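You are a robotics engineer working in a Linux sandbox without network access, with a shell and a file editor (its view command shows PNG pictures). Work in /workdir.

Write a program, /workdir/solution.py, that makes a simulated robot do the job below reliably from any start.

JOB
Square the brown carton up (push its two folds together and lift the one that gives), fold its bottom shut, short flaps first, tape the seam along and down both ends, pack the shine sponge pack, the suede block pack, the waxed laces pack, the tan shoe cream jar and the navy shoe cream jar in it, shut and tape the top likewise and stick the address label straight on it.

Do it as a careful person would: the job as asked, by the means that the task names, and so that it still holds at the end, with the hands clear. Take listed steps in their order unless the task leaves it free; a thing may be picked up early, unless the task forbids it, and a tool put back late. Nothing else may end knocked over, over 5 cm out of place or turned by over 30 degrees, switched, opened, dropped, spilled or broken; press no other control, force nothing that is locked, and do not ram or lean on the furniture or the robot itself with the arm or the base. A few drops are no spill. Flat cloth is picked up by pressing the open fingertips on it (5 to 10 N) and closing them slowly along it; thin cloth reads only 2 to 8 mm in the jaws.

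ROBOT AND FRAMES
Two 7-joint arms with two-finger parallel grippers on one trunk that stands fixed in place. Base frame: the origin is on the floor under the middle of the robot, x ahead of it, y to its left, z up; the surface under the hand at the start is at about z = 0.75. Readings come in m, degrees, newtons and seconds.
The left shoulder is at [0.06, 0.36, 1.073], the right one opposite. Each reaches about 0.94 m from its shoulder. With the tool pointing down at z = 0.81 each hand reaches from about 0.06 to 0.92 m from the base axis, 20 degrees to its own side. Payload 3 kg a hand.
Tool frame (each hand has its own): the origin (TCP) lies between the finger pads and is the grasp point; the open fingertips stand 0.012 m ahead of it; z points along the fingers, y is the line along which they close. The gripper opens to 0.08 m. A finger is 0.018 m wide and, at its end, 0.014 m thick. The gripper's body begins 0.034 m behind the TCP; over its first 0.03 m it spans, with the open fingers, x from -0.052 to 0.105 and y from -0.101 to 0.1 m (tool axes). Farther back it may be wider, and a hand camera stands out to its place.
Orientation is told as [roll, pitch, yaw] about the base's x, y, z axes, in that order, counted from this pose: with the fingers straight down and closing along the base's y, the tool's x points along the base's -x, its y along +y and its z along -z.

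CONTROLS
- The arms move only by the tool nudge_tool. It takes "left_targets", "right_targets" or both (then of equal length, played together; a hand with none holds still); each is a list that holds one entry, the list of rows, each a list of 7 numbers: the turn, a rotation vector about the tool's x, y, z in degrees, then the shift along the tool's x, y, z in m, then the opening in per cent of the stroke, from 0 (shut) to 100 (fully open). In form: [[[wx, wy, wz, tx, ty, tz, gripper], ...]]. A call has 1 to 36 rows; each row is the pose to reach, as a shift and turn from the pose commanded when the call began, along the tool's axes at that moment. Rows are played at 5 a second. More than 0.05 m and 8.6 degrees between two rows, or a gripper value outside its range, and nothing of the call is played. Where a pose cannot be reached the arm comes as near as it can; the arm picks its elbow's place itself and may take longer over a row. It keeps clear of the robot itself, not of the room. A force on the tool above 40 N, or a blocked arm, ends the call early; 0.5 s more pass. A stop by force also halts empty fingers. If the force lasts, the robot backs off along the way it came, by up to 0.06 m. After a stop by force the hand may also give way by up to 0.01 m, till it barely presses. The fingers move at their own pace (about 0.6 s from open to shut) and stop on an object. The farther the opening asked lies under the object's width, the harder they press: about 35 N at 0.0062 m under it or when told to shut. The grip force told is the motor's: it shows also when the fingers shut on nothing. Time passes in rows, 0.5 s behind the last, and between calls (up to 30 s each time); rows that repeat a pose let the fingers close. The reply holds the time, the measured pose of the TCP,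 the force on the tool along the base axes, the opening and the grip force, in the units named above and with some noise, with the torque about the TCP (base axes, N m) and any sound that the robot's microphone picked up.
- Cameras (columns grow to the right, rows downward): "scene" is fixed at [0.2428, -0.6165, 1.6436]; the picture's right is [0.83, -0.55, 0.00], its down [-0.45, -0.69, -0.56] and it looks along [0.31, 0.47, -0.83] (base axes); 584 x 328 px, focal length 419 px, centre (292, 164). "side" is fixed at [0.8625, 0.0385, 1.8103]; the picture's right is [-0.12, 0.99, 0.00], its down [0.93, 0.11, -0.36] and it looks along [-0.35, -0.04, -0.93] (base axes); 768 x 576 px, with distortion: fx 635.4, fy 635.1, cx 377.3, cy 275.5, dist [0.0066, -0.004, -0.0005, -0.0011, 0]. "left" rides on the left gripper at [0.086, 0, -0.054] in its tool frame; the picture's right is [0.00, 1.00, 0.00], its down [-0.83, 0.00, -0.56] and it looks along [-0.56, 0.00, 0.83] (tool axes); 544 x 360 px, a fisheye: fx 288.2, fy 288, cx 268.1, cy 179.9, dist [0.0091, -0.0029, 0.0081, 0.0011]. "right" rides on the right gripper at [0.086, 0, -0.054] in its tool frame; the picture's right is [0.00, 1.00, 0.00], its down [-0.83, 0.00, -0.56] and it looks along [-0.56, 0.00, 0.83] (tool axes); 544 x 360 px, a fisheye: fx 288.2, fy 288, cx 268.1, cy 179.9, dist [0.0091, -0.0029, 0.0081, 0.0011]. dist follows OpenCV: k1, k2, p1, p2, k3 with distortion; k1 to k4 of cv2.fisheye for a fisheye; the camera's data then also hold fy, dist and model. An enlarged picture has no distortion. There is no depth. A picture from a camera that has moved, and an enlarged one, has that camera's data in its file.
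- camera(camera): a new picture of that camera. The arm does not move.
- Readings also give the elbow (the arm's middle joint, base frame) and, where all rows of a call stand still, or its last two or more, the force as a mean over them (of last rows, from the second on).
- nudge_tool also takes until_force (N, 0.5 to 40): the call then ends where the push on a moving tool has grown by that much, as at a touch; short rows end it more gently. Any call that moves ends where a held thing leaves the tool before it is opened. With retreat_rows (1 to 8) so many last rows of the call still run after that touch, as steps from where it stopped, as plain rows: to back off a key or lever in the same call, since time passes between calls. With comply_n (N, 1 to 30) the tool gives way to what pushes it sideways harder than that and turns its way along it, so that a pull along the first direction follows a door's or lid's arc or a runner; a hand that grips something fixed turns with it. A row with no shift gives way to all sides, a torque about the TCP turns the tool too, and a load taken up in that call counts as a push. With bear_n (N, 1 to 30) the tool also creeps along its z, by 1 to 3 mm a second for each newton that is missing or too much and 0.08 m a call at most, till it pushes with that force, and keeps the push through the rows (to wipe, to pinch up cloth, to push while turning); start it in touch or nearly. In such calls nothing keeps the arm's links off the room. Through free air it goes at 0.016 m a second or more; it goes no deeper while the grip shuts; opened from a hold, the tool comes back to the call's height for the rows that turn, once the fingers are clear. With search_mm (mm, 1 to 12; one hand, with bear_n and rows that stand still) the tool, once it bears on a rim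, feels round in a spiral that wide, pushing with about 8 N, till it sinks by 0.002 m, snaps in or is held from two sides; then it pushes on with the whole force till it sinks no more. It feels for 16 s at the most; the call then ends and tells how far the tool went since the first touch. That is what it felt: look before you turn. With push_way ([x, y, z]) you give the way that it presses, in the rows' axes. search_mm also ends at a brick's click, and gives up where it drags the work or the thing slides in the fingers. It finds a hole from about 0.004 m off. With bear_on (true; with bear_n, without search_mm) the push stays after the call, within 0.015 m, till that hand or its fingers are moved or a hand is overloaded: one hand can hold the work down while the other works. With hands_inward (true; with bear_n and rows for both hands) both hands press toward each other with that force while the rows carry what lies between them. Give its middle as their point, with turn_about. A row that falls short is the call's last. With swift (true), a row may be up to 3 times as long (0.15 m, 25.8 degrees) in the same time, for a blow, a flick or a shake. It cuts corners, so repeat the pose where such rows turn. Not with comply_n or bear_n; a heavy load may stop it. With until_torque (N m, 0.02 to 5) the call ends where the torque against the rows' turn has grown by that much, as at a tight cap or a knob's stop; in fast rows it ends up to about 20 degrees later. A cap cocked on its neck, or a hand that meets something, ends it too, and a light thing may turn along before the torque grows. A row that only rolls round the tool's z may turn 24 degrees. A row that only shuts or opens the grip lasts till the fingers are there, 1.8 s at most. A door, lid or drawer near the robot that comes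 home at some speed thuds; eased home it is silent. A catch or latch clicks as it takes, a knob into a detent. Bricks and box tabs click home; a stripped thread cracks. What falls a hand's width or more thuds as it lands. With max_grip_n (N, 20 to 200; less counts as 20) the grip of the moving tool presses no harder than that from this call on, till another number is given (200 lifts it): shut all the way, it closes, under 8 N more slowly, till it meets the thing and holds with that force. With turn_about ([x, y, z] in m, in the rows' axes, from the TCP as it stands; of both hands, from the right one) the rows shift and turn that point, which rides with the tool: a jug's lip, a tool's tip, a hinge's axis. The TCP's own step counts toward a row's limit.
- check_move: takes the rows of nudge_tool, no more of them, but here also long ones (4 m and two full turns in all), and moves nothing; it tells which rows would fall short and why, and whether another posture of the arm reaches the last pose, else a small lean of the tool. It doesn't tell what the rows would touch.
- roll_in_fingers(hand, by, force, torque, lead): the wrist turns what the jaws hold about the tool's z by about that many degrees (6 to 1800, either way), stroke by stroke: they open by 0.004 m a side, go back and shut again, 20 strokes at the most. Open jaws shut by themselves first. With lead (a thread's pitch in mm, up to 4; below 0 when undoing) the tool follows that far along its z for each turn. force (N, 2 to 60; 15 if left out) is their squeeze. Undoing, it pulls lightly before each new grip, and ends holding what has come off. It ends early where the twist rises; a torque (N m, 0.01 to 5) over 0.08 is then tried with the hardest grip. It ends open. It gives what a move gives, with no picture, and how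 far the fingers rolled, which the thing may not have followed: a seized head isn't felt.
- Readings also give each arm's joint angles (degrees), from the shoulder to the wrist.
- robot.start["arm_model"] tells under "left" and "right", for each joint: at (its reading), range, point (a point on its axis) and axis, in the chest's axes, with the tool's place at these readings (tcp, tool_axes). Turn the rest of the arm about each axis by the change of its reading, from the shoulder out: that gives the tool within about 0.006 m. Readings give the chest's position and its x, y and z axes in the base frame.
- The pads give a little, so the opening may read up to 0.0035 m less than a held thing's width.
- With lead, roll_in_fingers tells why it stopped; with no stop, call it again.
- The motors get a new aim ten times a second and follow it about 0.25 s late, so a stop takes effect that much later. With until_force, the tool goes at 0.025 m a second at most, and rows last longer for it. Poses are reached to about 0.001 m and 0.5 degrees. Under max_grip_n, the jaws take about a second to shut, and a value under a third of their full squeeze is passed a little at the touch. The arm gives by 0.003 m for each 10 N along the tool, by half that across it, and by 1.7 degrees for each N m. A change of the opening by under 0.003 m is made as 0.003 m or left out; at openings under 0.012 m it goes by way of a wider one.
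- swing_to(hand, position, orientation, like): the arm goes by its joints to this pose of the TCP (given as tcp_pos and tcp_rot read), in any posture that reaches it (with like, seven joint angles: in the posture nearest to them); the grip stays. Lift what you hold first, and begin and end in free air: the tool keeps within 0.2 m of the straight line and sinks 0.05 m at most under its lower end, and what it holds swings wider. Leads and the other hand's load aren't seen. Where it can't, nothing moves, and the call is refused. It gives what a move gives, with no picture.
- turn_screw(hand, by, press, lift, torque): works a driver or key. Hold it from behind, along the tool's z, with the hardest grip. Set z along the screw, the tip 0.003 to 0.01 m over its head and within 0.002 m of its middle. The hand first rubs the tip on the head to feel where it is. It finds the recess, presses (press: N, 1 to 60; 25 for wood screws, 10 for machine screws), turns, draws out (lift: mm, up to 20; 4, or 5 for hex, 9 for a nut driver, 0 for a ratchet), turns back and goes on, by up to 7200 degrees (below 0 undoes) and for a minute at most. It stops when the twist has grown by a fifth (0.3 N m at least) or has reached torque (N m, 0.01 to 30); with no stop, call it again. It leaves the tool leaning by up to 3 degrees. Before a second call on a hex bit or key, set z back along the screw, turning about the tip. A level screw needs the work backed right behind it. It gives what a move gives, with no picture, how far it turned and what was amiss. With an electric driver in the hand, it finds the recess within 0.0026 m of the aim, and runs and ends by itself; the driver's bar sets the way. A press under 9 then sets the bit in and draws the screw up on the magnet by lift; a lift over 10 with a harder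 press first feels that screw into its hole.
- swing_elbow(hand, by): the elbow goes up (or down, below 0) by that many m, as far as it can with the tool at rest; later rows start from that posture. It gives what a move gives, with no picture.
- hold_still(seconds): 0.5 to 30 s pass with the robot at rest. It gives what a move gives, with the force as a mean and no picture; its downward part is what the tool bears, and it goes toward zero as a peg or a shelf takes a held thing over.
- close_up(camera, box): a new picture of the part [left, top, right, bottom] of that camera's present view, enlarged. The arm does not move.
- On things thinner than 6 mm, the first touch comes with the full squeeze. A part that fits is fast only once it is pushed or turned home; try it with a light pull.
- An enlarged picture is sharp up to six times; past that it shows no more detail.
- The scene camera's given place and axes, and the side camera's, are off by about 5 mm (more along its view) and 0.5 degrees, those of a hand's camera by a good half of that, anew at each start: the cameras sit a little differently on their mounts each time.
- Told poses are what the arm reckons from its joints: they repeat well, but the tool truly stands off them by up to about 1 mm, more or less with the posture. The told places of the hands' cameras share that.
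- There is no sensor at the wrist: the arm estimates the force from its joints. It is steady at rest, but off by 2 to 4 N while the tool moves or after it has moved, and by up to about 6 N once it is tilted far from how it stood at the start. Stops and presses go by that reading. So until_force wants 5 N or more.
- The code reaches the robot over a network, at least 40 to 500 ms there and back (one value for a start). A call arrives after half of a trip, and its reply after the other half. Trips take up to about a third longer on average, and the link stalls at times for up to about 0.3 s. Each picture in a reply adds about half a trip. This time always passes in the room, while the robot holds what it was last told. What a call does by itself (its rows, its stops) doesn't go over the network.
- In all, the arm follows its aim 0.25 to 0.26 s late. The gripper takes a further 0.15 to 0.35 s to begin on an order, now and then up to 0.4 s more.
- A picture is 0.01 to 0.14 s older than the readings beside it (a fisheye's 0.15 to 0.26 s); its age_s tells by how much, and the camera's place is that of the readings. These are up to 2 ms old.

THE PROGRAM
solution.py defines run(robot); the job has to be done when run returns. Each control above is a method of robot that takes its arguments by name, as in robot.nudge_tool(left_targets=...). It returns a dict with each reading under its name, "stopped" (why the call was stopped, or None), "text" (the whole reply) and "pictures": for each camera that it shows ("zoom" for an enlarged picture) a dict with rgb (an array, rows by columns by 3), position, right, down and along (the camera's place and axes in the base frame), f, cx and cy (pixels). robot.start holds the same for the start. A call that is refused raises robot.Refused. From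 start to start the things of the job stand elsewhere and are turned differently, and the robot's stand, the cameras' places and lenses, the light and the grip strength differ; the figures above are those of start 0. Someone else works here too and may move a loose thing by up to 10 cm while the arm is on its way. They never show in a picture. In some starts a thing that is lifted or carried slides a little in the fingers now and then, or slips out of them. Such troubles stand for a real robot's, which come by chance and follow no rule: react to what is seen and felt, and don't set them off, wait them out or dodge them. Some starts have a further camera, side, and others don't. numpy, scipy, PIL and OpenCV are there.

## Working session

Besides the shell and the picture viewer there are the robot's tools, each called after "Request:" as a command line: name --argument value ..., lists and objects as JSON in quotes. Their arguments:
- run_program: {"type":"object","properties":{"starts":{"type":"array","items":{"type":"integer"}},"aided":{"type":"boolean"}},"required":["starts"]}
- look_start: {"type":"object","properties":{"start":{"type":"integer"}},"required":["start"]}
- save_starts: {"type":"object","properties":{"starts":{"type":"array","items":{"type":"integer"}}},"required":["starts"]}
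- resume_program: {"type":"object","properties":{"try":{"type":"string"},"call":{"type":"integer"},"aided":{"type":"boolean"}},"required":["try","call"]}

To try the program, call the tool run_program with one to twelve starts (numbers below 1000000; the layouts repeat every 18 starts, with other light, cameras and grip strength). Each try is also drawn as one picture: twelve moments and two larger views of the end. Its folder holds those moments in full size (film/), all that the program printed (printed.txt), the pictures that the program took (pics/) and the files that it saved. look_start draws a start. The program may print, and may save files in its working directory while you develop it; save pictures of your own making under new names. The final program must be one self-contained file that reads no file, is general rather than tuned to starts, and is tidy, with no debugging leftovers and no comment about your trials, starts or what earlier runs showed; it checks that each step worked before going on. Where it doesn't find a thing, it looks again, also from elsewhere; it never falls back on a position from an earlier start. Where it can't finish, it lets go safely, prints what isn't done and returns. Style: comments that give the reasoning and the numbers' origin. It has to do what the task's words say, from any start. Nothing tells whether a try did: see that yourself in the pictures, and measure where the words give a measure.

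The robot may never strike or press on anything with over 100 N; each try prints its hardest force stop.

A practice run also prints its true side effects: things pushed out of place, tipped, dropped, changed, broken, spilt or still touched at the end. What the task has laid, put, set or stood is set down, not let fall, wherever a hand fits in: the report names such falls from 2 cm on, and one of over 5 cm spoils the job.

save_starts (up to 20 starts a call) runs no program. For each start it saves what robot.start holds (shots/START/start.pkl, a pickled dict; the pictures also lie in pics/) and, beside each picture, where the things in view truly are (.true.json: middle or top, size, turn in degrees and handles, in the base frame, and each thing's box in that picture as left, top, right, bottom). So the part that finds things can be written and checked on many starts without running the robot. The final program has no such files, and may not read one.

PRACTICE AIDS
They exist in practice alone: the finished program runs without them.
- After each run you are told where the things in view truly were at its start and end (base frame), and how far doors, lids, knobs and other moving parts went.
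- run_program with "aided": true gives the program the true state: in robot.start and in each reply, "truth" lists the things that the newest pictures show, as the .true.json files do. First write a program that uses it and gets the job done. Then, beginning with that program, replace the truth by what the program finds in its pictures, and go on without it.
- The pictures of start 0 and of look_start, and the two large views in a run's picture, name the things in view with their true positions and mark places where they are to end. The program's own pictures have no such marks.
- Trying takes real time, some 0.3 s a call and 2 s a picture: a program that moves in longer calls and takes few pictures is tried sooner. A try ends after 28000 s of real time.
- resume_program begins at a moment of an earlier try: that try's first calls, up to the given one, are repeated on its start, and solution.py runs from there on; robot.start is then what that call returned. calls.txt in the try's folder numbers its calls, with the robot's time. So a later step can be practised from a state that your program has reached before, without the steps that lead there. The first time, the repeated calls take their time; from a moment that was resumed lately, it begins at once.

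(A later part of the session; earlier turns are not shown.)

```bash
cd /workdir; ls; wc -l src/*; cat src/a_core.py
```

```text
__pycache__
dev
log.txt
pics
runs
shots
solution.py
src
start0
tmp
  257 src/a_core.py
    0 src/b_see.py
  336 src/c_job.py
   44 src/dbg.py
   52 src/m1.py
   30 src/t_truth.py
  719 total
import math

import cv2
import numpy as np
from scipy import ndimage, optimize
from scipy.spatial.transform import Rotation


# ---------------------------------------------------------------------------------------------
# Small geometry helpers (metres and degrees, base frame)
# ---------------------------------------------------------------------------------------------

def V(*values):
    return np.array(values, float)


X, Y, Z = np.eye(3)
DOWN = np.diag([-1.0, 1.0, -1.0])       # tool axes at roll = pitch = yaw = 0


def sind(a):
    return math.sin(math.radians(a))


def cosd(a):
    return math.cos(math.radians(a))


def norm(v):
    return float(np.linalg.norm(v))


def unit(v):
    return np.asarray(v, float) / np.linalg.norm(v)


def ramp(v, lo, hi):
    """0 below lo, 1 above hi, linear between."""
    return min(1.0, max(0.0, (v - lo) / (hi - lo)))


def wrap(a, period=360.0):
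    return (a + period / 2) % period - period / 2


def heading(yaw):
    return V(cosd(yaw), sind(yaw), 0)


def at(p, z):
    """The point above or below p at height z."""
    return V(p[0], p[1], z)


def rot(axis, deg):
    return Rotation.from_rotvec(unit(axis) * math.radians(deg)).as_matrix()


def angle_between(A, B):
    return math.degrees(Rotation.from_matrix(A.T @ B).magnitude())


def hand(fingers, camera):
    """Tool axes with the fingers along `fingers` and the camera's side (tool x) toward `camera`."""
    z = unit(fingers)
    x = unit(camera - z * (camera @ z))
    return np.column_stack([x, np.cross(z, x), z])


def leaning(toward, deg):
    """Direction of the fingers when the wrist leans by deg from upright toward `toward`."""
    return -toward * sind(deg) - Z * cosd(deg)


# ---------------------------------------------------------------------------------------------
# The arms
# ---------------------------------------------------------------------------------------------

HANDS = ('left', 'right')
SIDE = {'left': 1, 'right': -1}
SHOULDER = {h: V(0.06, 0.36 * SIDE[h], 1.073) for h in HANDS}
# Link vectors as they follow from robot.start['arm_model']; the left arm reads joints 1, 3, 5, 7 mirrored.
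UPPER_ARM, FOREARM, WRIST_TO_TCP = V(0.0825, 0, 0.316), V(-0.0825, 0, 0.384), V(-0.088, 0, 0.2071)
JOINT_SIGN = {'left': V(-1, 1, -1, 1, -1, 1, -1), 'right': np.ones(7)}
JOINT_RANGE = V((-164, 164), (-99, 99), (-164, 164), (6, 174), (-164, 164), (-33, 179), (-209, 119))
TIP = 0.012             # fingertips ahead of the TCP
FINGER_HALF = 0.009     # half a finger's width (tool x)
FINGER_THICK = 0.014    # a finger's thickness at its end (tool y)


def Ry(a):
    return V((math.cos(a), 0, math.sin(a)), (0, 1, 0), (-math.sin(a), 0, math.cos(a)))


def Rz(a):
    return V((math.cos(a), -math.sin(a), 0), (math.sin(a), math.cos(a), 0), (0, 0, 1))


def postures(h, p, R, swivel):
    """The joint angles that reach a pose with the elbow at this swivel (0 is elbow up, 90 is out
    to its side). For each angle of joint 7 the wrist and the elbow follow in closed form; the
    angles sought are those at which the axes of joints 5 and 6 come out square to each other."""
    a, b = norm(UPPER_ARM), norm(FOREARM)
    bend = [math.atan2(v[0], v[2]) for v in (UPPER_ARM, FOREARM)]

    def links(q7):
        R6 = R @ Rz(-q7)
        reach = p - R6 @ WRIST_TO_TCP - SHOULDER[h]
        far = norm(reach)
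        if not 0.15 < far < a + b - 0.002:
            return None
        along = reach / far
        up = unit(Z - along * along[2])
        out = up * cosd(swivel) - SIDE[h] * np.cross(along, up) * sind(swivel)
        rise = math.acos((a * a + far * far - b * b) / (2 * a * far))
        upper, axis = along * math.cos(rise) + out * math.sin(rise), np.cross(out, along)
        R3 = np.column_stack([np.cross(axis, upper), axis, upper]) @ Ry(-bend[0])
        q4 = math.acos((far * far - a * a - b * b) / (2 * a * b)) + bend[0] - bend[1]
        return R3, q4, (R3 @ Ry(q4)).T @ R6

    grid = np.radians(np.arange(-210.0, 211.0, 4.0))
    skew = [found and found[2][2, 1] for found in map(links, grid)]
    for i in range(len(grid) - 1):
        if skew[i] is None or skew[i + 1] is None or skew[i] * skew[i + 1] > 0:
            continue
        q7 = grid[i] + (grid[i + 1] - grid[i]) * skew[i] / (skew[i] - skew[i + 1])
        R3, q4, W = links(q7)
        for s in (1, -1):
            q = [math.atan2(s * R3[1, 2], s * R3[0, 2]), s * math.acos(np.clip(R3[2, 2], -1, 1)),
                 math.atan2(s * R3[2, 1], -s * R3[2, 0]), q4, math.atan2(-W[0, 1], W[1, 1]),
                 math.atan2(-W[2, 0], W[2, 2]), q7]
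            q = np.degrees(q) * JOINT_SIGN[h]
            if np.all(q > JOINT_RANGE[:, 0] + 4) and np.all(q < JOINT_RANGE[:, 1] - 4) and abs(q[0]) < 140:
                yield q


class Failed(Exception):
    """A step did not work; the text says what is left undone."""


class Blocked(Failed):
    """A move was stopped or fell short."""


class Rig:
    """Keeps the pose last commanded for each hand and turns base-frame poses into rows."""

    def __init__(self, robot):
        self.robot = robot
        self.last = robot.start
        self.p, self.R, self.g = {}, {}, {}
        for h in HANDS:
            self.sync(h)
            self.g[h] = min(100.0, self.width(h) / 0.0008)

    def pos(self, h):
        return V(*self.last[h + '_tcp_pos'])

    def axes(self, h):
        return Rotation.from_euler('xyz', self.last[h + '_tcp_rot'], degrees=True).as_matrix() @ DOWN

    def force(self, h):
        return V(*self.last[h + '_ft_force'])

    def torque(self, h):
        return V(*self.last[h + '_torque'])

    def width(self, h):
        return self.last[h + '_grip_width']

    def sync(self, h):
        self.p[h], self.R[h] = self.pos(h), self.axes(h)

    def wait(self, seconds):
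        self.last = self.robot.hold_still(seconds=seconds)

    def play(self, paths, **options):
        """One nudge_tool call. Returns why it stopped, which only a guarded move may."""
        rows = {h + '_targets': [[[float(v) for v in np.r_[
            np.degrees(Rotation.from_matrix(self.R[h].T @ R).as_rotvec()), self.R[h].T @ (p - self.p[h]), g]]
            for p, R, g in path]] for h, path in paths.items()}
        self.last = self.robot.nudge_tool(**rows, **options)
        self.moved = tuple(paths)  #D
        stopped = self.last['stopped']
        short = False
        for h, path in paths.items():
            self.p[h], self.R[h], self.g[h] = path[-1]
            # A loaded arm gives way (0.003 m per 10 N, 1.7 degrees per N m); more than that is a miss.
            miss = norm(self.pos(h) - self.p[h]) - 0.0004 * norm(self.force(h))
            turn_miss = angle_between(self.axes(h), self.R[h]) - 2 * norm(self.torque(h))
            if stopped or 'bear_n' in options:
                self.sync(h)
            elif miss > 0.005 or turn_miss > 3:
                log(f'MISS {h} {miss:.4f} {turn_miss:.1f}', [l[:200] for l in self.last['text'].split('\n') if 'short' in l])  #D
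                self.sync(h)
                short = short or miss > 0.015 or turn_miss > 6
        if short or (stopped and 'until_force' not in options):
            show(self, 'BLOCKED')  #D
            raise Blocked(f'a move did not get through ({stopped or "it fell short"})')
        return stopped

    def go(self, left=None, right=None, step=0.04, turn=7.0, hold=0, **options):
        """Move one hand or both in step through waypoints (position, axes, opening); None keeps a
        part. step and turn are the most that one row (0.2 s) may do; hold repeats the last row."""
        ways = {h: w if isinstance(w, list) else [w] for h, w in zip(HANDS, (left, right)) if w is not None}
        now = {h: (self.p[h], self.R[h], self.g[h]) for h in ways}
        paths = {h: [] for h in ways}
        for i in range(max(len(w) for w in ways.values())):
            goal, spin, count = {}, {}, 1
            for h, way in ways.items():
                given = tuple(way[min(i, len(way) - 1)]) + (None, None)
                goal[h] = tuple(old if new is None else new for old, new in zip(now[h], given))
                spin[h] = Rotation.from_matrix(now[h][1].T @ goal[h][1]).as_rotvec()
                count = max(count, math.ceil(norm(goal[h][0] - now[h][0]) / step - 1e-6),
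                            math.ceil(math.degrees(norm(spin[h])) / turn - 1e-6))
            for h in ways:
                for k in np.arange(1, count + 1) / count:
                    paths[h].append((now[h][0] + (goal[h][0] - now[h][0]) * k,
                                     now[h][1] @ Rotation.from_rotvec(spin[h] * k).as_matrix(), goal[h][2]))
            now = goal
        for path in paths.values():
            path += path[-1:] * hold
        for first in range(0, len(path), 36):
            stopped = self.play({h: rows[first:first + 36] for h, rows in paths.items()}, **options)
            if stopped:
                return stopped
        return None

    def swing(self, h, p, R, swivel):
        """Go by the joints, in free air, into the posture with this swivel and the wrist bent the
        usual way: the moves that follow then stay clear of the joints' ends and of a straight wrist."""
        found = [(abs(off) + 2 * max(0, 15 - q[5]) + max(0, 10 - q[1]), q)
                 for off in (0, -8, 8, -16, 16, -30, 30, -45) for q in postures(h, p, R, swivel + off)]
        if not found:
            raise Blocked('a pose is out of reach')
        like = min(found, key=lambda f: f[0])[1]
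        rpy = Rotation.from_matrix(R @ DOWN.T).as_euler('xyz', degrees=True)
        self.last = self.robot.swing_to(hand=h, position=p.tolist(), orientation=rpy.tolist(), like=like.tolist())
        self.moved = (h,)  #D
        self.p[h], self.R[h] = p, R
        if self.last['stopped'] or norm(self.pos(h) - p) > 0.01:
            self.sync(h)
            show(self, 'SWING')  #D
            raise Blocked('a swing did not get through')

    def elbow(self, h, joint2):
        """With the tool at rest, raise or lower the elbow till joint 2 reads about this (90 is level)."""
        by = UPPER_ARM[2] * (cosd(joint2) - cosd(abs(self.last[h + '_joint angles'][1])))
        if abs(by) > 0.012:
            self.last = self.robot.swing_elbow(hand=h, by=by)
            self.moved = (h,)  #D

    def picture(self, camera):
        reply = self.robot.camera(camera=camera)
        self.truth = reply.get('truth')  #D
        return reply['pictures'][camera]
```

```bash
cd /workdir; cat src/c_job.py
```

```text
TABLE = 0.75
FLAT_LEN = 0.41
PARK = {h: V(0.55, 0.42 * SIDE[h], 1.13) for h in HANDS}


def park(b, h, R=DOWN, swivel=55):
    b.swing(h, PARK[h], R, swivel)


def slide_flat(b, c, yaw, to):
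    """c: middle of the flat"""
    def poses(c, yaw, z):
        f, e = heading(yaw), heading(yaw + 90)
        return {h: (at(c + f * 0.08 + e * along, z), hand(leaning(-f, lean), SIDE[h] * e), 0) for h, along in zip(HANDS, (0.13, -0.085))}
    lean = 15 * ramp(c[0], 0.62, 0.72)
    z = TABLE + 0.014 + TIP + FINGER_THICK * sind(lean)
    for h, (p, R, g) in poses(c, yaw, TABLE + 0.2).items(): b.swing(h, p, R, 50)
    b.go(**poses(c, yaw, z + 0.05), hold=2)
    b.go(**poses(c, yaw, z + 0.001), step=0.015); show(b, 'near')
    b.go(left=(None,), right=(None,), hold=8, bear_n=8); show(b, 'bear')
    b.go(**{h: (at(p, b.p[h][2]), R) for h, (p, R, g) in poses(to, 0, z).items()}, step=0.008, turn=2, bear_n=8); show(b, 'slid')
    b.go(**{h: (b.p[h] + Z * 0.12,) for h in HANDS})


def open_tube(b, x, y_left, x_end, top=106):
    UP, RR = hand(-Z, Y), hand(-Z, -Y)
    def poses(th, xx, squeeze, depth, shift):
        tipL = V(xx, y_left - shift, TABLE + 0.002 + 0.009 * ramp(th, 50, 62))
        RL = rot(X, -8 * ramp(th, 48, 58) - 12 * ramp(th, 62, 74)) @ UP
        n = Y * sind(th) + Z * cosd(th)
        corner = V(xx, tipL[1], TABLE + 0.004)
        if th > 40:
            gap = max((corner + n * 0.004 - q) @ n for q in (tipL, tipL + RL @ V(-0.043, 0, -0.052)))
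            corner = corner - Y * gap / sind(th)
        else: corner = corner - Y * 0.004 * th / 40
        fold = corner - Y * (0.24 + 0.17 * cosd(th) + 0.004 * sind(th)) + Z * (0.17 * sind(th) - 0.004 * cosd(th))
        tipR = fold + Y * (squeeze - depth * math.tan(math.radians(max(0, th - 90)))) - Z * depth
        tipR[2] = max(tipR[2], TABLE + 0.0095 + (0.002 * (th - 2) if th < 6 else 0))
        return (tipL - RL @ V(-FINGER_HALF, 0, TIP), RL), (tipR - RR @ V(-FINGER_HALF, 0, TIP), RR)
    def follow(S): b.go(left=[s[0] for s in S], right=[s[1] for s in S])
    pl = V(x, y_left + 0.009 + 0.006, TABLE + 0.014); pr = V(x, y_left - 0.41 - 0.009 - 0.006, TABLE + 0.0215)
    b.swing('left', pl + Z * 0.2, UP, 55); b.swing('right', pr + Z * 0.2, RR, 55)
    b.go(left=(pl + Z * 0.05, UP, 60), right=(pr + Z * 0.05, RR, 60), hold=1)
    b.go(left=(pl,), right=(pr,), step=0.015); show(b, 'down')
    b.go(right=(pr + Y * 0.012,), step=0.004); show(b, 'near')
    y_left += 0.006
    L, R = poses(2, x, 0.0127, 0.002, 0)
    b.go(left=L, right=R, step=0.002, hold=1); show(b, 'squeeze')
    follow([poses(t, x, 0.0127 * (1 - ramp(t, 10, 55)), 0.002, 0) for t in np.r_[2.7:6:0.7, 6:30:1.6, 30:54:2]]); show(b, 'first')
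    b.wait(2); truth(b, keys=('left wall',))
    follow([poses(t, x, 0, 0.002, 0) for t in np.arange(50, 13, -4)]); show(b, 'let go')
    b.go(right=[(pr + Z * 0.025,), (pr + Z * 0.002,)], step=0.01); show(b, 'lower')
    truth(b, keys=('left wall',))
    follow([poses(t, x + (x_end - x) * ramp(t, 60, 95), 0.01 * ramp(t, 7, 12) * (1 - ramp(t, 12, 55)), 0.014 + 0.008 * ramp(t, 70, 90),
                  min(0.11, 0.17 * (1 - cosd(t))) * ramp(t, 30, 45)) for t in np.r_[8:16:1, 16:40:2, 40:top + 0.1:1.5]]); show(b, 'top')
    b.wait(6); truth(b, keys=('left wall',))
    follow([poses(t, x_end, 0, 0.022, 0.11) for t in np.arange(top, 44, -3)]); show(b, 'back')
    b.go(left=[(b.p['left'] + Z * 0.02,), (b.p['left'] + Y * 0.02 + Z * 0.25,)], right=[(b.p['right'] - Y * 0.01 + Z * 0.03,), (b.p['right'] - Y * 0.02 + Z * 0.15,)])


HALF_U, HALF_W = 0.122, 0.087       # wall mid-planes
CARD = 0.004
FLAP = 0.086
TOP_UP, TOP_DOWN = 0.853, 0.9385
PSI = 45


def box_axes(yaw):
    return heading(yaw), heading(yaw + 90)


def follow(b, steps, **options):
    return b.go(**{h: [s[h] for s in steps] for h in steps[0]}, **options)


def stand_up(b, edge, to):
    """edge: middle of the upper long flap's free edge"""
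    h = K['sh']
    R = hand(heading(K['sy']), SIDE[h] * Y * K.get('sc', 1))
    UP = rot(Y, 90) @ R
    P = edge + X * 0.026; ahead = R[:, 2]
    b.swing(h, at(P + X * 0.08, 1.08), UP, K['su']); show(b, 'su swung')
    b.go(**{h: [(P + V(-0.04, 0, 0.1), R, 70), (P - X * 0.052,)]}); show(b, 'su front')
    b.go(**{h: (P,)}, step=0.02); show(b, 'su in')
    b.go(**{h: (P, R, 0)}, hold=3); show(b, 'su shut')
    b.go(**{h: (P + Z * 0.1,)}, step=0.015, hold=2); show(b, 'su lift')
    b.go(**{h: [(at(to, TABLE + 0.31), rot(Y, 100) @ R)]}, turn=4, hold=3); show(b, 'su turned')
    b.go(**{h: [(at(to, TABLE + 0.246), UP)]}, step=0.008, hold=3); show(b, 'su down')
    b.go(**{h: [(None, None, 40)] * 4 + [(b.p[h] + Z * 0.12,)]}, step=0.02); show(b, 'su off')


def flap_grips(c, yaw, th, z, g=None):
    w, u = box_axes(yaw)
    d = w * sind(th) - u * cosd(th)
    return {h: (at(c, z) + SIDE[h] * u * HALF_U, hand(-Z, -d), g) for h in HANDS}


def square_up(b, c, yaw0, th0, c1, yaw1, z, th1=138):
    over = flap_grips(c, yaw0, th0, z + 0.12)
    for h in HANDS: b.swing(h, *over[h][:2], 45); show(b, 'sq over')
    b.go(**flap_grips(c, yaw0, th0, z + 0.06, 50), hold=1)
    b.go(**flap_grips(c, yaw0, th0, z), step=0.02)
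    b.go(**flap_grips(c, yaw0, th0, z, 0), hold=3); show(b, 'sq pinch')
    if th1 > 90:
        follow(b, [flap_grips(c + (c1 - c) * ramp(k, 0, 0.4), yaw0 * (1 - k), th0 + (th1 - th0) * k, z + 0.002) for k in np.linspace(0, 1, 22)[1:]]); show(b, 'sq bent')
        b.wait(5); truth(b, name='bent')
        follow(b, [flap_grips(c1, 0, t, z + 0.002) for t in np.linspace(th1, 90, 11)[1:]]); show(b, 'sq back')
        c, yaw0 = c1, 0
    follow(b, [flap_grips(c + (c1 - c) * k, yaw0 + (yaw1 - yaw0) * k, 90, z + 0.002) for k in np.linspace(0, 1, 15)] + [flap_grips(c1, yaw1, 90, z)]); show(b, 'sq yawed')
    follow(b, [flap_grips(c1, yaw1, 90, z, 50)] * 3 + [flap_grips(c1, yaw1, 90, z + 0.1)], step=0.02); show(b, 'sq off')


def fold_short(b, c, yaw, top):
    w, u = box_axes(yaw); pivot = top - 0.0065
    R = {'left': hand(-Z, w * K['fsc']), 'right': hand(leaning(-w, 16 * ramp(c[0], 0.6, 0.66)), -w)}
    def poses(inset, dz): return {h: (at(c + SIDE[h] * u * (HALF_U - inset + 0.054), pivot + dz) - R[h][:, 2] * TIP, R[h], 100) for h in HANDS}
    def along(way, **kw): follow(b, [poses(*p) for p in way], **kw)
    for h in HANDS: b.swing(h, *poses(-0.02, 0.14)[h][:2], 45); show(b, 'fs over')
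    along([(-0.02, 0.11)], hold=2)
    along([(-0.02, 0.036)], step=0.02); show(b, 'fs beside')
    along([(-0.004, 0.036), (0.012, 0.035), (0.026, 0.028), (0.036, 0.016), (0.038, 0.0)], step=0.004); show(b, 'fs level')
    along([(0.038, -0.024), (0.036, -0.028), (0.032, -0.031)], step=0.003); show(b, 'fs under')
    b.wait(5); truth(b, name='under')
    along([(0.038, -0.02), (0.038, 0.04)], step=0.008)
    along([(0.0, 0.13)]); show(b, 'fs off')


def long_flap_pose(h, c, yaw, top, phi, r, lean, inside=False):
    """Fingertips on the long flap of that hand, r from its crease, with the flap turned in by phi."""
    w, u = box_axes(yaw); s = SIDE[h]
    R = hand(leaning(s * w, lean), s * w)
    along = -s * w * sind(phi) + Z * cosd(phi)
    n = (s * w * cosd(phi) + Z * sind(phi)) * (-1 if inside else 1)
    tip = at(c + s * w * HALF_W, top - CARD / 2) + along * r + n * CARD / 2
    corner = min((R @ V(k * FINGER_HALF, 0, TIP) for k in (-1, 1)), key=lambda v: v @ n)
    lead = R @ V(FINGER_HALF if inside else -FINGER_HALF, 0, TIP)
    return tip - lead + n * ((lead - corner) @ n), R, 100


def fold_long(b, c, yaw, top, start=-15, upto=90):
    w, u = box_axes(yaw)
    def poses(phi, r, lift=0.0):
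        out = {}
        for h in HANDS:
            p, R, g = long_flap_pose(h, c, yaw, top, phi, r, K['lean'][h])
            out[h] = (p + Z * lift + SIDE[h] * u * K['stagger'], R, g)
        return out
    for h in HANDS: b.swing(h, *poses(start, 0.06, 0.13)[h][:2], 45); show(b, 'fl over')
    b.go(**poses(start, 0.06), step=0.02); show(b, 'fl beside')
    follow(b, [poses(p, 0.06 - 0.014 * ramp(p, 30, 80)) for p in np.arange(start, upto + 1, 3.75)]); show(b, 'fl shut')
    b.wait(4); truth(b, name='long')
    b.go(**{h: (b.p[h] + SIDE[h] * w * 0.03 + Z * 0.1,) for h in HANDS}, step=0.01); show(b, 'fl off')


def splay(b, c, yaw, top):
    def poses(phi, lift=0.0):
        out = {h: long_flap_pose(h, c, yaw, top, phi, 0.058, 0, True) for h in HANDS}
        return {h: (p + Z * lift, R, g) for h, (p, R, g) in out.items()}
    w, u = box_axes(yaw)
    for h in HANDS: b.swing(h, poses(0, 0.13)[h][0] + SIDE[h] * w * 0.06, poses(0)[h][1], 45); show(b, 'sp over')
    follow(b, [poses(10, 0.06), poses(10)], step=0.02); show(b, 'sp in')
    follow(b, [poses(p) for p in np.arange(5, -66, -5)]); show(b, 'sp out')
    b.wait(3)
    follow(b, [poses(-40), poses(-10), poses(-10, 0.12)], step=0.02); show(b, 'sp off')


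ROLLER = 0.014
GRIP_AT = V(-0.191, 0.031, 0.0)         # TCP from the roller's middle, along the gun, across it, and up


def gun_hand():
    return hand(X * sind(K['t']) - Z * cosd(K['t']), X)


def gun_pose(roller, travel, lean):
    ahead = leaning(travel, lean); up = np.cross(Z, travel)
    G = np.column_stack([ahead, np.cross(up, ahead), up])
    return roller + G @ GRIP_AT, G @ gun_hand()


def gun_grip(handle, yaw):
    f, e = box_axes(yaw)
    return at(handle + f * 0.042, 0.789 + K['gz']), np.column_stack([f, e, Z]) @ gun_hand()


def shift_gun(b, handle, yaw, by):
    P, R = gun_grip(handle, yaw); f, e = box_axes(yaw)
    R = hand(-Z, -f); P = at(P, 0.809)
    b.swing('right', P + Z * 0.2, R, 50); show(b, 'gs over')
    b.go(right=(P + Z * 0.08, R, 55))
    b.go(right=(P,), step=0.02)
    b.go(right=(P, R, 0), hold=3); show(b, 'gs shut')
    b.go(right=(P + e * by,), step=0.007)
    b.go(right=[(None, None, 45)] * 3 + [(P + e * by + Z * 0.2,)]); show(b, 'gs off')


def take_gun(b, handle, yaw):
    P, R = gun_grip(handle, yaw)
    b.swing('right', P + Z * 0.2, R, K['gsw']); show(b, 'g over')
    b.go(right=(P + Z * 0.07, R, 45))
    b.go(right=(P,), step=0.015)
    b.go(right=(P, R, 0), hold=4); show(b, 'g shut')
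    b.go(right=(P + Z * 0.04,), step=0.01); show(b, 'g lift')


def gun_route(handle, gyaw, c, yaw, top):
    """from above the gun's place to beside the carton's right end"""
    P, R = gun_grip(handle, gyaw); w, u = box_axes(yaw)
    p1, R1 = gun_pose(at(c - u * (HALF_U + 0.06), top + 0.03), u, K['l0'])
    return [(P + Z * 0.04, R), (at(P, 1.08), R), (p1, R1)]


def tape(b, c, yaw, top):
    w, u = box_axes(yaw); end = HALF_U + CARD / 2
    def G(along, dz, lean): return gun_pose(at(c + u * along, top + dz), u, lean)
    R = hand(leaning(u, 25), u)
    tip = at(c + u * 0.07, top)
    b.swing('left', tip + Z * 0.18 + u * 0.03, R, 45); show(b, 'h over')
    b.go(left=(tip + Z * 0.09, R, 100))
    b.go(left=(tip + Z * 0.022,), step=0.008); show(b, 'h near')
    b.go(left=(tip + Z * 0.010,), step=0.002, hold=2); show(b, 'h press')
    b.elbow('right', K['e0'])
    b.go(right=G(-end - ROLLER - 0.015, -0.055, K['l0']), step=0.02); show(b, 't near')
    b.go(right=G(-end - ROLLER + 0.006, -0.055, K['l0']), step=0.004, hold=2); show(b, 't wall')
    b.go(right=G(-end - ROLLER + 0.006, -0.004, K['l0']), step=0.004); show(b, 't up')
    b.go(right=[G(-end + 0.004 - (ROLLER - 0.002) * cosd(a), -0.002 + (ROLLER - 0.001) * sind(a), K['l0'] + a / 6) for a in range(15, 91, 15)]); show(b, 't corner')
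    b.elbow('right', K['e1'])
    b.go(right=G(-0.03, ROLLER - 0.003, K['l0'] + 15), step=0.005); show(b, 't half')
    b.elbow('right', K['e2'])
    b.go(left=(tip + Z * 0.06 + u * 0.01,), step=0.015)
    R2 = hand(leaning(w, K['l2']), w); tip = at(c + w * 0.07 + u * K['hu'], top)
    b.go(left=[(tip + Z * 0.08 + u * 0.06 + w * 0.03, R2), (tip + Z * 0.03,)]); show(b, 'h2 near')
    b.go(left=(tip + Z * 0.010,), step=0.004, hold=2); show(b, 'h2 press')
    b.go(right=[G(a, ROLLER - 0.003, K['l0'] + 15 + (K['l1'] - K['l0'] - 15) * ramp(a, -0.03, end)) for a in np.arange(-0.025, end - 0.003, 0.005)]); show(b, 't top')
    b.go(right=[G(end - 0.004 + (ROLLER - 0.002) * sind(a), -0.002 + (ROLLER - 0.001) * cosd(a), K['l1']) for a in range(0, 91, 15)]); show(b, 't corner2')
    b.go(right=G(end + ROLLER - 0.006, -0.055, K['l1']), step=0.004, hold=1); show(b, 't down')
    b.go(right=[G(end + ROLLER + 0.02, -0.055, K['l1']), G(end + ROLLER + 0.02, 0.06, K['l1'])], step=0.02); show(b, 't off')
    b.go(left=[(tip + Z * 0.04,), (tip + Z * 0.07 + Y * 0.12,)]); show(b, 'h2 off')
    park(b, 'left')
    b.go(right=G(-0.03, 0.06, 5)); show(b, 't back')
    b.elbow('right', K['e1'])


def put_gun(b, route):
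    b.go(right=route[::-1]); show(b, 'gp near')
    b.go(right=(route[0][0] - Z * 0.039,), step=0.008, hold=1); show(b, 'gp down')
    b.go(right=[(None, None, 45)] * 3 + [(route[0][0] + Z * 0.16,)]); show(b, 'gp off')


def turn_shut_box(b, c, yaw, c1, top):
    def poses(c, yaw, gap, dz):
        w, u = box_axes(yaw)
        return {h: (at(c + SIDE[h] * u * (HALF_U + CARD / 2 + FINGER_HALF + gap), top + dz), hand(-Z, SIDE[h] * u), 100) for h in HANDS}
    for h in HANDS: b.swing(h, *poses(c, yaw, 0.015, 0.13)[h][:2], 50); show(b, 'y over')
    follow(b, [poses(c, yaw, 0.015, 0.05), poses(c, yaw, 0.015, -0.022)], step=0.02)
    b.go(**poses(c, yaw, -0.002, -0.022), step=0.004, hold=1); show(b, 'y clamp')
    follow(b, [poses(c + (c1 - c) * k, yaw * (1 - k), -0.002, -0.018) for k in np.linspace(0, 1, 20)] + [poses(c1, 0, -0.002, -0.022)]); show(b, 'y turned')
    follow(b, [poses(c1, 0, 0.02, -0.022), poses(c1, 0, 0.03, 0.12)], step=0.015); show(b, 'y off')


def flip(b, c, yaw):
    w, u = box_axes(yaw); DEPTH = 0.09
    def poses(roll, tilt, z, gap):
        """tilt: of the fingers toward the camera's side"""
        out = {}
        for h in HANDS:
            camera = rot(u, roll * K['way']) @ -Z; inward = -SIDE[h] * u
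            R = hand(inward * cosd(tilt) + camera * sind(tilt), camera)
            touch = at(c, z) - inward * (HALF_U + CARD / 2 + gap + FINGER_HALF * abs(sind(tilt)))
            out[h] = (touch - R[:, 2] * TIP, R, 100)
        return out
    z0, z1, high = TOP_DOWN - DEPTH, TABLE + DEPTH, K['high']
    for h in HANDS: b.swing(h, *poses(0, 47, z0 + 0.16, 0.03)[h][:2], K['fsw']); show(b, 'f over')
    follow(b, [poses(0, 47, z0 + 0.03, 0.02), poses(0, 47, z0, 0.012)], step=0.02); show(b, 'f beside')
    b.go(**poses(0, 47, z0, -0.003), step=0.004, hold=1); show(b, 'f clamp')
    b.go(**poses(0, 47, z0 + 0.04, -0.003), step=0.01); show(b, 'f lift')
    follow(b, [poses(0, 47 * (1 - k) + 10 * k, z0 + 0.04 + (high - z0 - 0.04) * k, -0.003) for k in np.linspace(0, 1, 8)[1:]]); show(b, 'f level')
    for lo in (0, 90):
        follow(b, [poses(r, 10 * cosd(r), high, -0.003) for r in np.arange(lo + 6, lo + 91, 6)]); show(b, f'f roll {lo + 90}')
    follow(b, [poses(180, -10 - 16 * k, high + (z1 + 0.02 - high) * k, -0.003) for k in np.linspace(0, 1, 8)[1:]]); show(b, 'f low')
    b.go(**poses(180, -26, z1, -0.003), step=0.004, hold=1); show(b, 'f down')
    follow(b, [poses(180, -26, z1 + 0.002, 0.012), poses(180, -26, z1 + 0.06, 0.03), poses(180, -60, z1 + 0.2, 0.08)], step=0.02); show(b, 'f off')


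def pack(b, c, yaw, item, camera_yaw, width, height, w_at, floor, jar):
    w, u = box_axes(yaw); toward = heading(camera_yaw); tilt = 6 if jar else 0
    R = hand(leaning(toward, tilt), toward)
    P = at(item, 0.759 + height - (0.0 if jar else 0.004))
    opening = min(100, (width + 0.024) / 0.0008)
    b.swing('left', at(P, 1.02), R, K['psw']); show(b, 'p over')
    b.go(left=(P + Z * 0.06, R, opening))
    b.go(left=(P,), step=0.015)
    b.go(left=(P, R, 0), hold=5, max_grip_n=20); show(b, 'p shut')
    side = w if jar else -w
    R2 = hand(leaning(side, tilt), side); Q = at(c + w * w_at, P[2] - 0.759 + floor)
    b.go(left=(P + Z * 0.05,), step=0.015)
    b.go(left=[(at(P, 1.02),), (at(Q, 1.02), R2)]); show(b, 'p above')
    b.go(left=(Q + Z * 0.03,), step=0.02)
    b.go(left=(Q,), step=0.005, hold=1); show(b, 'p down')
    b.go(left=[(None, None, (width + 0.012) / 0.0008)] * 4 + [(Q + Z * 0.05,)], step=0.015)
    b.go(left=(at(Q, 1.02),)); show(b, 'p off')


def label_hand(ahead, pitch):
    """Pads on a plane that slopes down along `ahead` by pitch; the fingers are skewed within that plane."""
    along, left = ahead * cosd(pitch) - Z * sind(pitch), np.cross(Z, ahead)
    return hand(along * cosd(K['skew']) + left * sind(K['skew']), left * K['lside'])


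def take_label(b, L, yaw):
    f, e = box_axes(yaw)
    R = label_hand(f, K['lp'])
    P = L - f * (0.057 - 0.015) + Z * 0.003 - R[:, 2] * TIP
    b.swing('right', P + f * 0.05 + Z * 0.19, label_hand(f, K['lo']), K['lsw']); show(b, 'l over')
    b.go(right=[(P - f * 0.04 + Z * 0.05, R, 35), (P - f * 0.03,)]); show(b, 'l front')
    b.go(right=(P,), step=0.01); show(b, 'l in')
    b.go(right=(P, R, 0), hold=4); show(b, 'l shut')
    b.go(right=(P + Z * 0.06,), step=0.005)
    b.go(right=(P + Z * 0.15 + f * 0.03, label_hand(f, K['lmid'])), step=0.02); show(b, 'l up')


def lay_label(b, c, yaw, top):
    w, u = box_axes(yaw); d = u * K['ld']
    mid = at(c + w * K['lw'], top); far = mid + d * 0.06
    def pose(back, h, pitch):
        R = label_hand(d, pitch)
        return (far - d * back + Z * h - R[:, 2] * TIP, R)
    p, R = pose(0.065, 0.18, 35)
    b.go(right=[((p + b.p['right']) / 2, label_hand(unit(d + X), K['lmid'])), (p, R), pose(0.065, 0.09, 35)], step=0.025, turn=5); show(b, 'l above')
    b.go(right=[pose(0.068, 0.068, 35), pose(0.078, 0.05, 42), pose(0.086, 0.032, 52), pose(0.09, 0.016, 62)], step=0.004); show(b, 'l down')
    b.go(right=(None, None, 20), hold=4)
    b.go(right=[(b.p['right'] - d * 0.025 + Z * 0.004,)], step=0.004)
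    b.go(right=(b.p['right'] + Z * 0.06,), step=0.01); show(b, 'l off')


K = dict(lo=70, skew=-45, lp=33, ld=-1, lmid=45, e0=88, e1=86, e2=86, sh='right', sy=0, fsc=1, psi=50, su=50, lean={'left': 0, 'right': 30}, stagger=0.035, t=27, gz=0.002, gsw=76, l0=-10, l1=38, l2=15, hu=0.0, way=1, high=0.96, fsw=40, psw=45, lside=1, lsw=30, lw=-0.044)
```

```bash
cd /workdir; cat src/dbg.py src/t_truth.py src/m1.py; cat dev/b.sh dev/logs.sh
```

```text
from PIL import Image
LOG = open('log.txt', 'w')
def log(*a): print(*a, file=LOG, flush=True)
def swivel_of(b, h):
    q = np.radians(b.last[h + '_joint angles']) * JOINT_SIGN[h]
    R3 = Rz(q[0]) @ Ry(q[1]) @ Rz(q[2]); e = R3 @ UPPER_ARM; d = unit(e + R3 @ Ry(q[3]) @ FOREARM)
    up = unit(Z - d * d[2]); return math.degrees(math.atan2(e @ (-SIDE[h] * np.cross(d, up)), e @ up))
def show(b, tag='', hands=None):
    L = b.last; s = f"[{b.robot.n}] {tag} t={L.get('time')} {(L.get('stopped') or '')[:90]}"
    for h in hands or getattr(b, 'moved', HANDS):
        s += '\n    ' + ' '.join(str(x).replace(' ', '') for x in (h[0], [round(v, 3) for v in L[h + '_tcp_pos']], [round(v) for v in L[h + '_tcp_rot']], 'F', [round(v) for v in L[h + '_ft_force']], 'T', [round(v, 1) for v in L[h + '_torque']], 'w', L[h + '_grip_width'], 'q', [round(v) for v in L[h + '_joint angles']], 'sw', round(swivel_of(b, h))))
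    log(s)
def save(P, name): Image.fromarray(P['rgb'] if isinstance(P, dict) else P).save(name + '.png')
class Counted:
    def __init__(s, r): s._r = r; s.n = 0; s.start = r.start; s.Refused = r.Refused
    def __getattr__(s, k):
        f = getattr(s._r, k)
        def call(**kw):
            s.n += 1; return f(**kw)
        return call
def truth(b, cams=('side',), name=None, keys=('carton',)):
    T = {}
    for c in cams:
        try: P = b.picture(c)
        except b.robot.Refused: P = b.picture('scene')
        if name: save(P, name + ('' if c == cams[0] else '_' + c))
        T.update({t['name']: t for t in b.truth or []})
    out = []
    for n, t in T.items():
        if any(k in n for k in keys) and 'leaflet' not in n:
            n = n.replace('brown carton ', '').replace('brown carton', 'C').replace(' flap', '').replace('bottom', 'bot')
            out.append(f"{n}={t['now']:.0f}" if 'now' in t else f"{n}@{t.get('centre', t.get('top'))} y{t.get('yaw')} t{t.get('tilt')}".replace(', ', ','))
    log(f'[{b.robot.n}] truth:', '; '.join(out))
    return T
def zoom_at(b, cam, X0, size, name):
    P = b.picture(cam); d = X0 - P['position']; c = d @ P['along']
    u, v = P['cx'] + P['f'] * (d @ P['right']) / c, P['cy'] + P['f'] * (d @ P['down']) / c; r = size * P['f'] / c / 2
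    H, W = P['rgb'].shape[:2]
    save(b.robot.close_up(camera=cam, box=[int(x) for x in (max(0, u - r), max(0, v - r * 0.75), min(W, u + r), min(H, v + r * 0.75))])['pictures']['zoom'], name)
def run(robot):
    b = Rig(Counted(robot))
    try: main(b)
    except (Failed, robot.Refused) as e:
        log('ABORT', repr(e)); print('ABORT', e); truth(b, ('side', 'scene'), 'abort')
def true_flat(T):
    t = T['brown carton inside']; yaw = t['yaw'] + 90
    return at(V(*t['top']) + heading(yaw) * 0.0445 - heading(yaw + 90) * 0.085, TABLE), yaw
def true_scene(T):
    L = T['address label']; yaw = L['yaw'] + 90; f, e = heading(yaw), heading(yaw + 90)
    gb = V(*L['centre']) + 0.0752 * f + 0.0719 * e
    handle = V(*L['centre']) - 0.019 * f + 0.14 * e
    O = T['order board']; y2 = O['yaw'] + 90
    x = handle[0] - 0.04
    right = max((gb + 0.14 * e + f * s)[1] for s in (-0.17, x + 0.135 - gb[0]))
    left = (V(*O['centre']) - 0.115 * heading(y2 + 90) + heading(y2) * (x - O['centre'][0]))[1]
    return handle, yaw, right, left
def true_tube(b, name=None):
    """lying: middle of the upper long flap's near edge"""
    T = truth(b, ('side', 'scene'), name)
    th = [t['now'] if 'back' not in n else 180 - t['now'] for n, t in T.items() if n.endswith('wall')][0]
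    f = V(*T['brown carton']['centre']) if 'brown carton' in T else None
    return T, th, f
def true_box(b, name=None):
    """standing: middle, yaw of w, theta"""
    T = truth(b, ('side', 'scene'), name)
    th = ([t['now'] if 'back' not in n else 180 - t['now'] for n, t in T.items() if n.endswith('wall')] + [90])[0]
    piv = {}
    for n, t in T.items():
        if n.endswith('flap') or n.endswith('wall'): piv.setdefault(n.split()[2], []).append(t)
    F = V(*T['brown carton']['centre']) if 'brown carton' in T else None
    I = V(*T['brown carton inside']['top']) if 'brown carton inside' in T else None
    if F is None or I is None: log('  (no front wall)'); return None
    n = unit((I - F) * V(1, 1, 0)); yaw = math.degrees(math.atan2(n[1], n[0]))
    return F, n, th
def main(b):
    park(b, 'right')
    T = {t['name']: t for t in b.robot.start['truth']}; T.update(truth(b, ('side', 'scene', 'left')))
    c, yaw = true_flat(T); handle, gyaw, right, left = true_scene(T); log('flat', c, yaw, handle, right, left)
    slack = left - right - FLAT_LEN
    to = V(handle[0] - 0.04, right + FLAT_LEN / 2 + max(0.003, (slack - 0.034) / 2), TABLE)
    slide_flat(b, c, yaw, to)
    c, yaw = true_flat(truth(b, ('side', 'left'))); log('to', to, 'is', c, yaw); x = max(c[0], 0.6)
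    open_tube(b, c[0], c[1] + FLAT_LEN / 2, x)
    park(b, 'left')
    T, th, F = true_tube(b, 'open')
    edge = F + V(-0.1355, -0.17 * cosd(th), 0.17 * sind(th) + 0.004)
    work = V(max(0.59, handle[0] - 0.02), np.clip(-0.045, right + 0.16, left - 0.16), 0); log('work', work)
    stand_up(b, edge, work + V(0.06, -0.04, 0))
    park(b, 'right')
    log(true_box(b, 'stood'))
def dry(b, T):
    import os
    K.update(eval(os.environ.get('K', '{}'))); only = os.environ.get('S', 'open stand square fold tape flip pack fold2 tape2 label').split()
    park(b, 'right'); park(b, 'left')
    c, yaw = true_flat(T); handle, gyaw, right, left = true_scene(T)
    slack = left - right - FLAT_LEN
    to = V(handle[0] - 0.04, right + FLAT_LEN / 2 + max(0.003, (slack - 0.034) / 2), TABLE); x = max(to[0], K.get('tx', 0.6))
    near = min(handle[0] - 0.09, T['order board']['centre'][0] - 0.1125)
    work = V(max(K.get('xmin', 0.58), near + 0.075), np.clip(K.get('yc', -0.045), right + 0.175, left - 0.16), 0); psi = K.get('psi', 45)
    mid = V(K.get('fx', work[0]), (left + right) / 2, 0)
    def parks(): park(b, 'left'); park(b, 'right'); show(b, 'park')
    if 'open' in only:
        slide_flat(b, c, yaw, to); open_tube(b, to[0], to[1] + FLAT_LEN / 2, x); park(b, 'left')
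    if 'stand' in only:
        stand_up(b, V(x - 0.1355, to[1] - 0.135 + 0.055, 0.885), work + V(0.065, 0, 0)); parks()
    if 'square' in only: square_up(b, work, 0, 50, work, psi, TABLE + 0.245)
    if 'fold' in only: fold_short(b, work, psi, TOP_DOWN); fold_long(b, work, psi, TOP_DOWN); parks()
    h2 = handle + heading(gyaw + 90) * 0.028
    def taping(top):
        b.robot.ignore = {'handle', 'gun'}
        take_gun(b, h2, gyaw); route = gun_route(h2, gyaw, work, psi, top); b.go(right=route); show(b, 'route')
        tape(b, work, psi, top); put_gun(b, route); b.robot.ignore = set(); parks()
    if 'tape' in only:
        b.robot.ignore = {'handle', 'gun'}; shift_gun(b, handle, gyaw, 0.028); taping(TOP_DOWN)
    for n in ('gun', 'handle'): c_, h_, y_ = b.robot.O[n]; b.robot.O[n] = (c_ + h2 - handle, h_, y_)
    if 'flip' in only:
        turn_shut_box(b, work, psi, mid, TOP_DOWN); flip(b, mid, 0); parks(); square_up(b, mid, 0, 90, work, psi, TOP_UP + 0.06, 90); splay(b, work, psi, TOP_UP); parks()
    if 'pack' in only:
        for n, cy, wd, ht, wa, fl in (('shine sponge pack', 0, .048, .036, .028, .754), ('suede block pack', 180, .04, .026, .028, .79), ('waxed laces pack', 180, .03, .022, .028, .816), ('tan shoe cream jar', 90, .049, .04, -.045, .766), ('navy shoe cream jar', 90, .049, .04, -.045, .794)):
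            b.robot.ignore |= {n.split()[0]}
            pack(b, work, psi, V(*T[n]['centre']), cy + (T[n]['yaw'] if 'pack' in n else 0), wd, ht, wa, fl, 'jar' in n)
        parks()
    if 'fold2' in only: fold_short(b, work, psi, TOP_UP); fold_long(b, work, psi, TOP_UP, -40); parks()
    if 'tape2' in only: taping(TOP_UP)
    if 'label' in only:
        b.robot.ignore = {'feeder'}; take_label(b, V(*T['address label']['centre']), gyaw); b.robot.ignore = set(); lay_label(b, work, psi, TOP_UP); parks()
#!/bin/bash
cd /workdir; cat src/a_core.py src/b_see.py src/c_job.py src/dbg.py src/t_truth.py src/$1.py > solution.py 2>/dev/null; python3 -m py_compile solution.py && echo built $1
#!/bin/bash
# usage: logs.sh nruns [pic...]  : tails of the last n runs' logs, montage of the named pictures
cd /workdir; n=$1; shift; F=""
for R in $(ls -d runs/* | sort -V | tail -$n); do echo "== $R"; grep -E "${G:-.}" $R/log.txt | cut -c1-${W:-220} | tail -${N:-60}; for p in "$@"; do for q in $R/$p.png; do [ -f $q ] && F="$F $q"; done; done; done
date +%T; [ -n "$F" ] && python3 dev/mont.py tmp/a.png ${C:-3} ${PW:-480} $F
```

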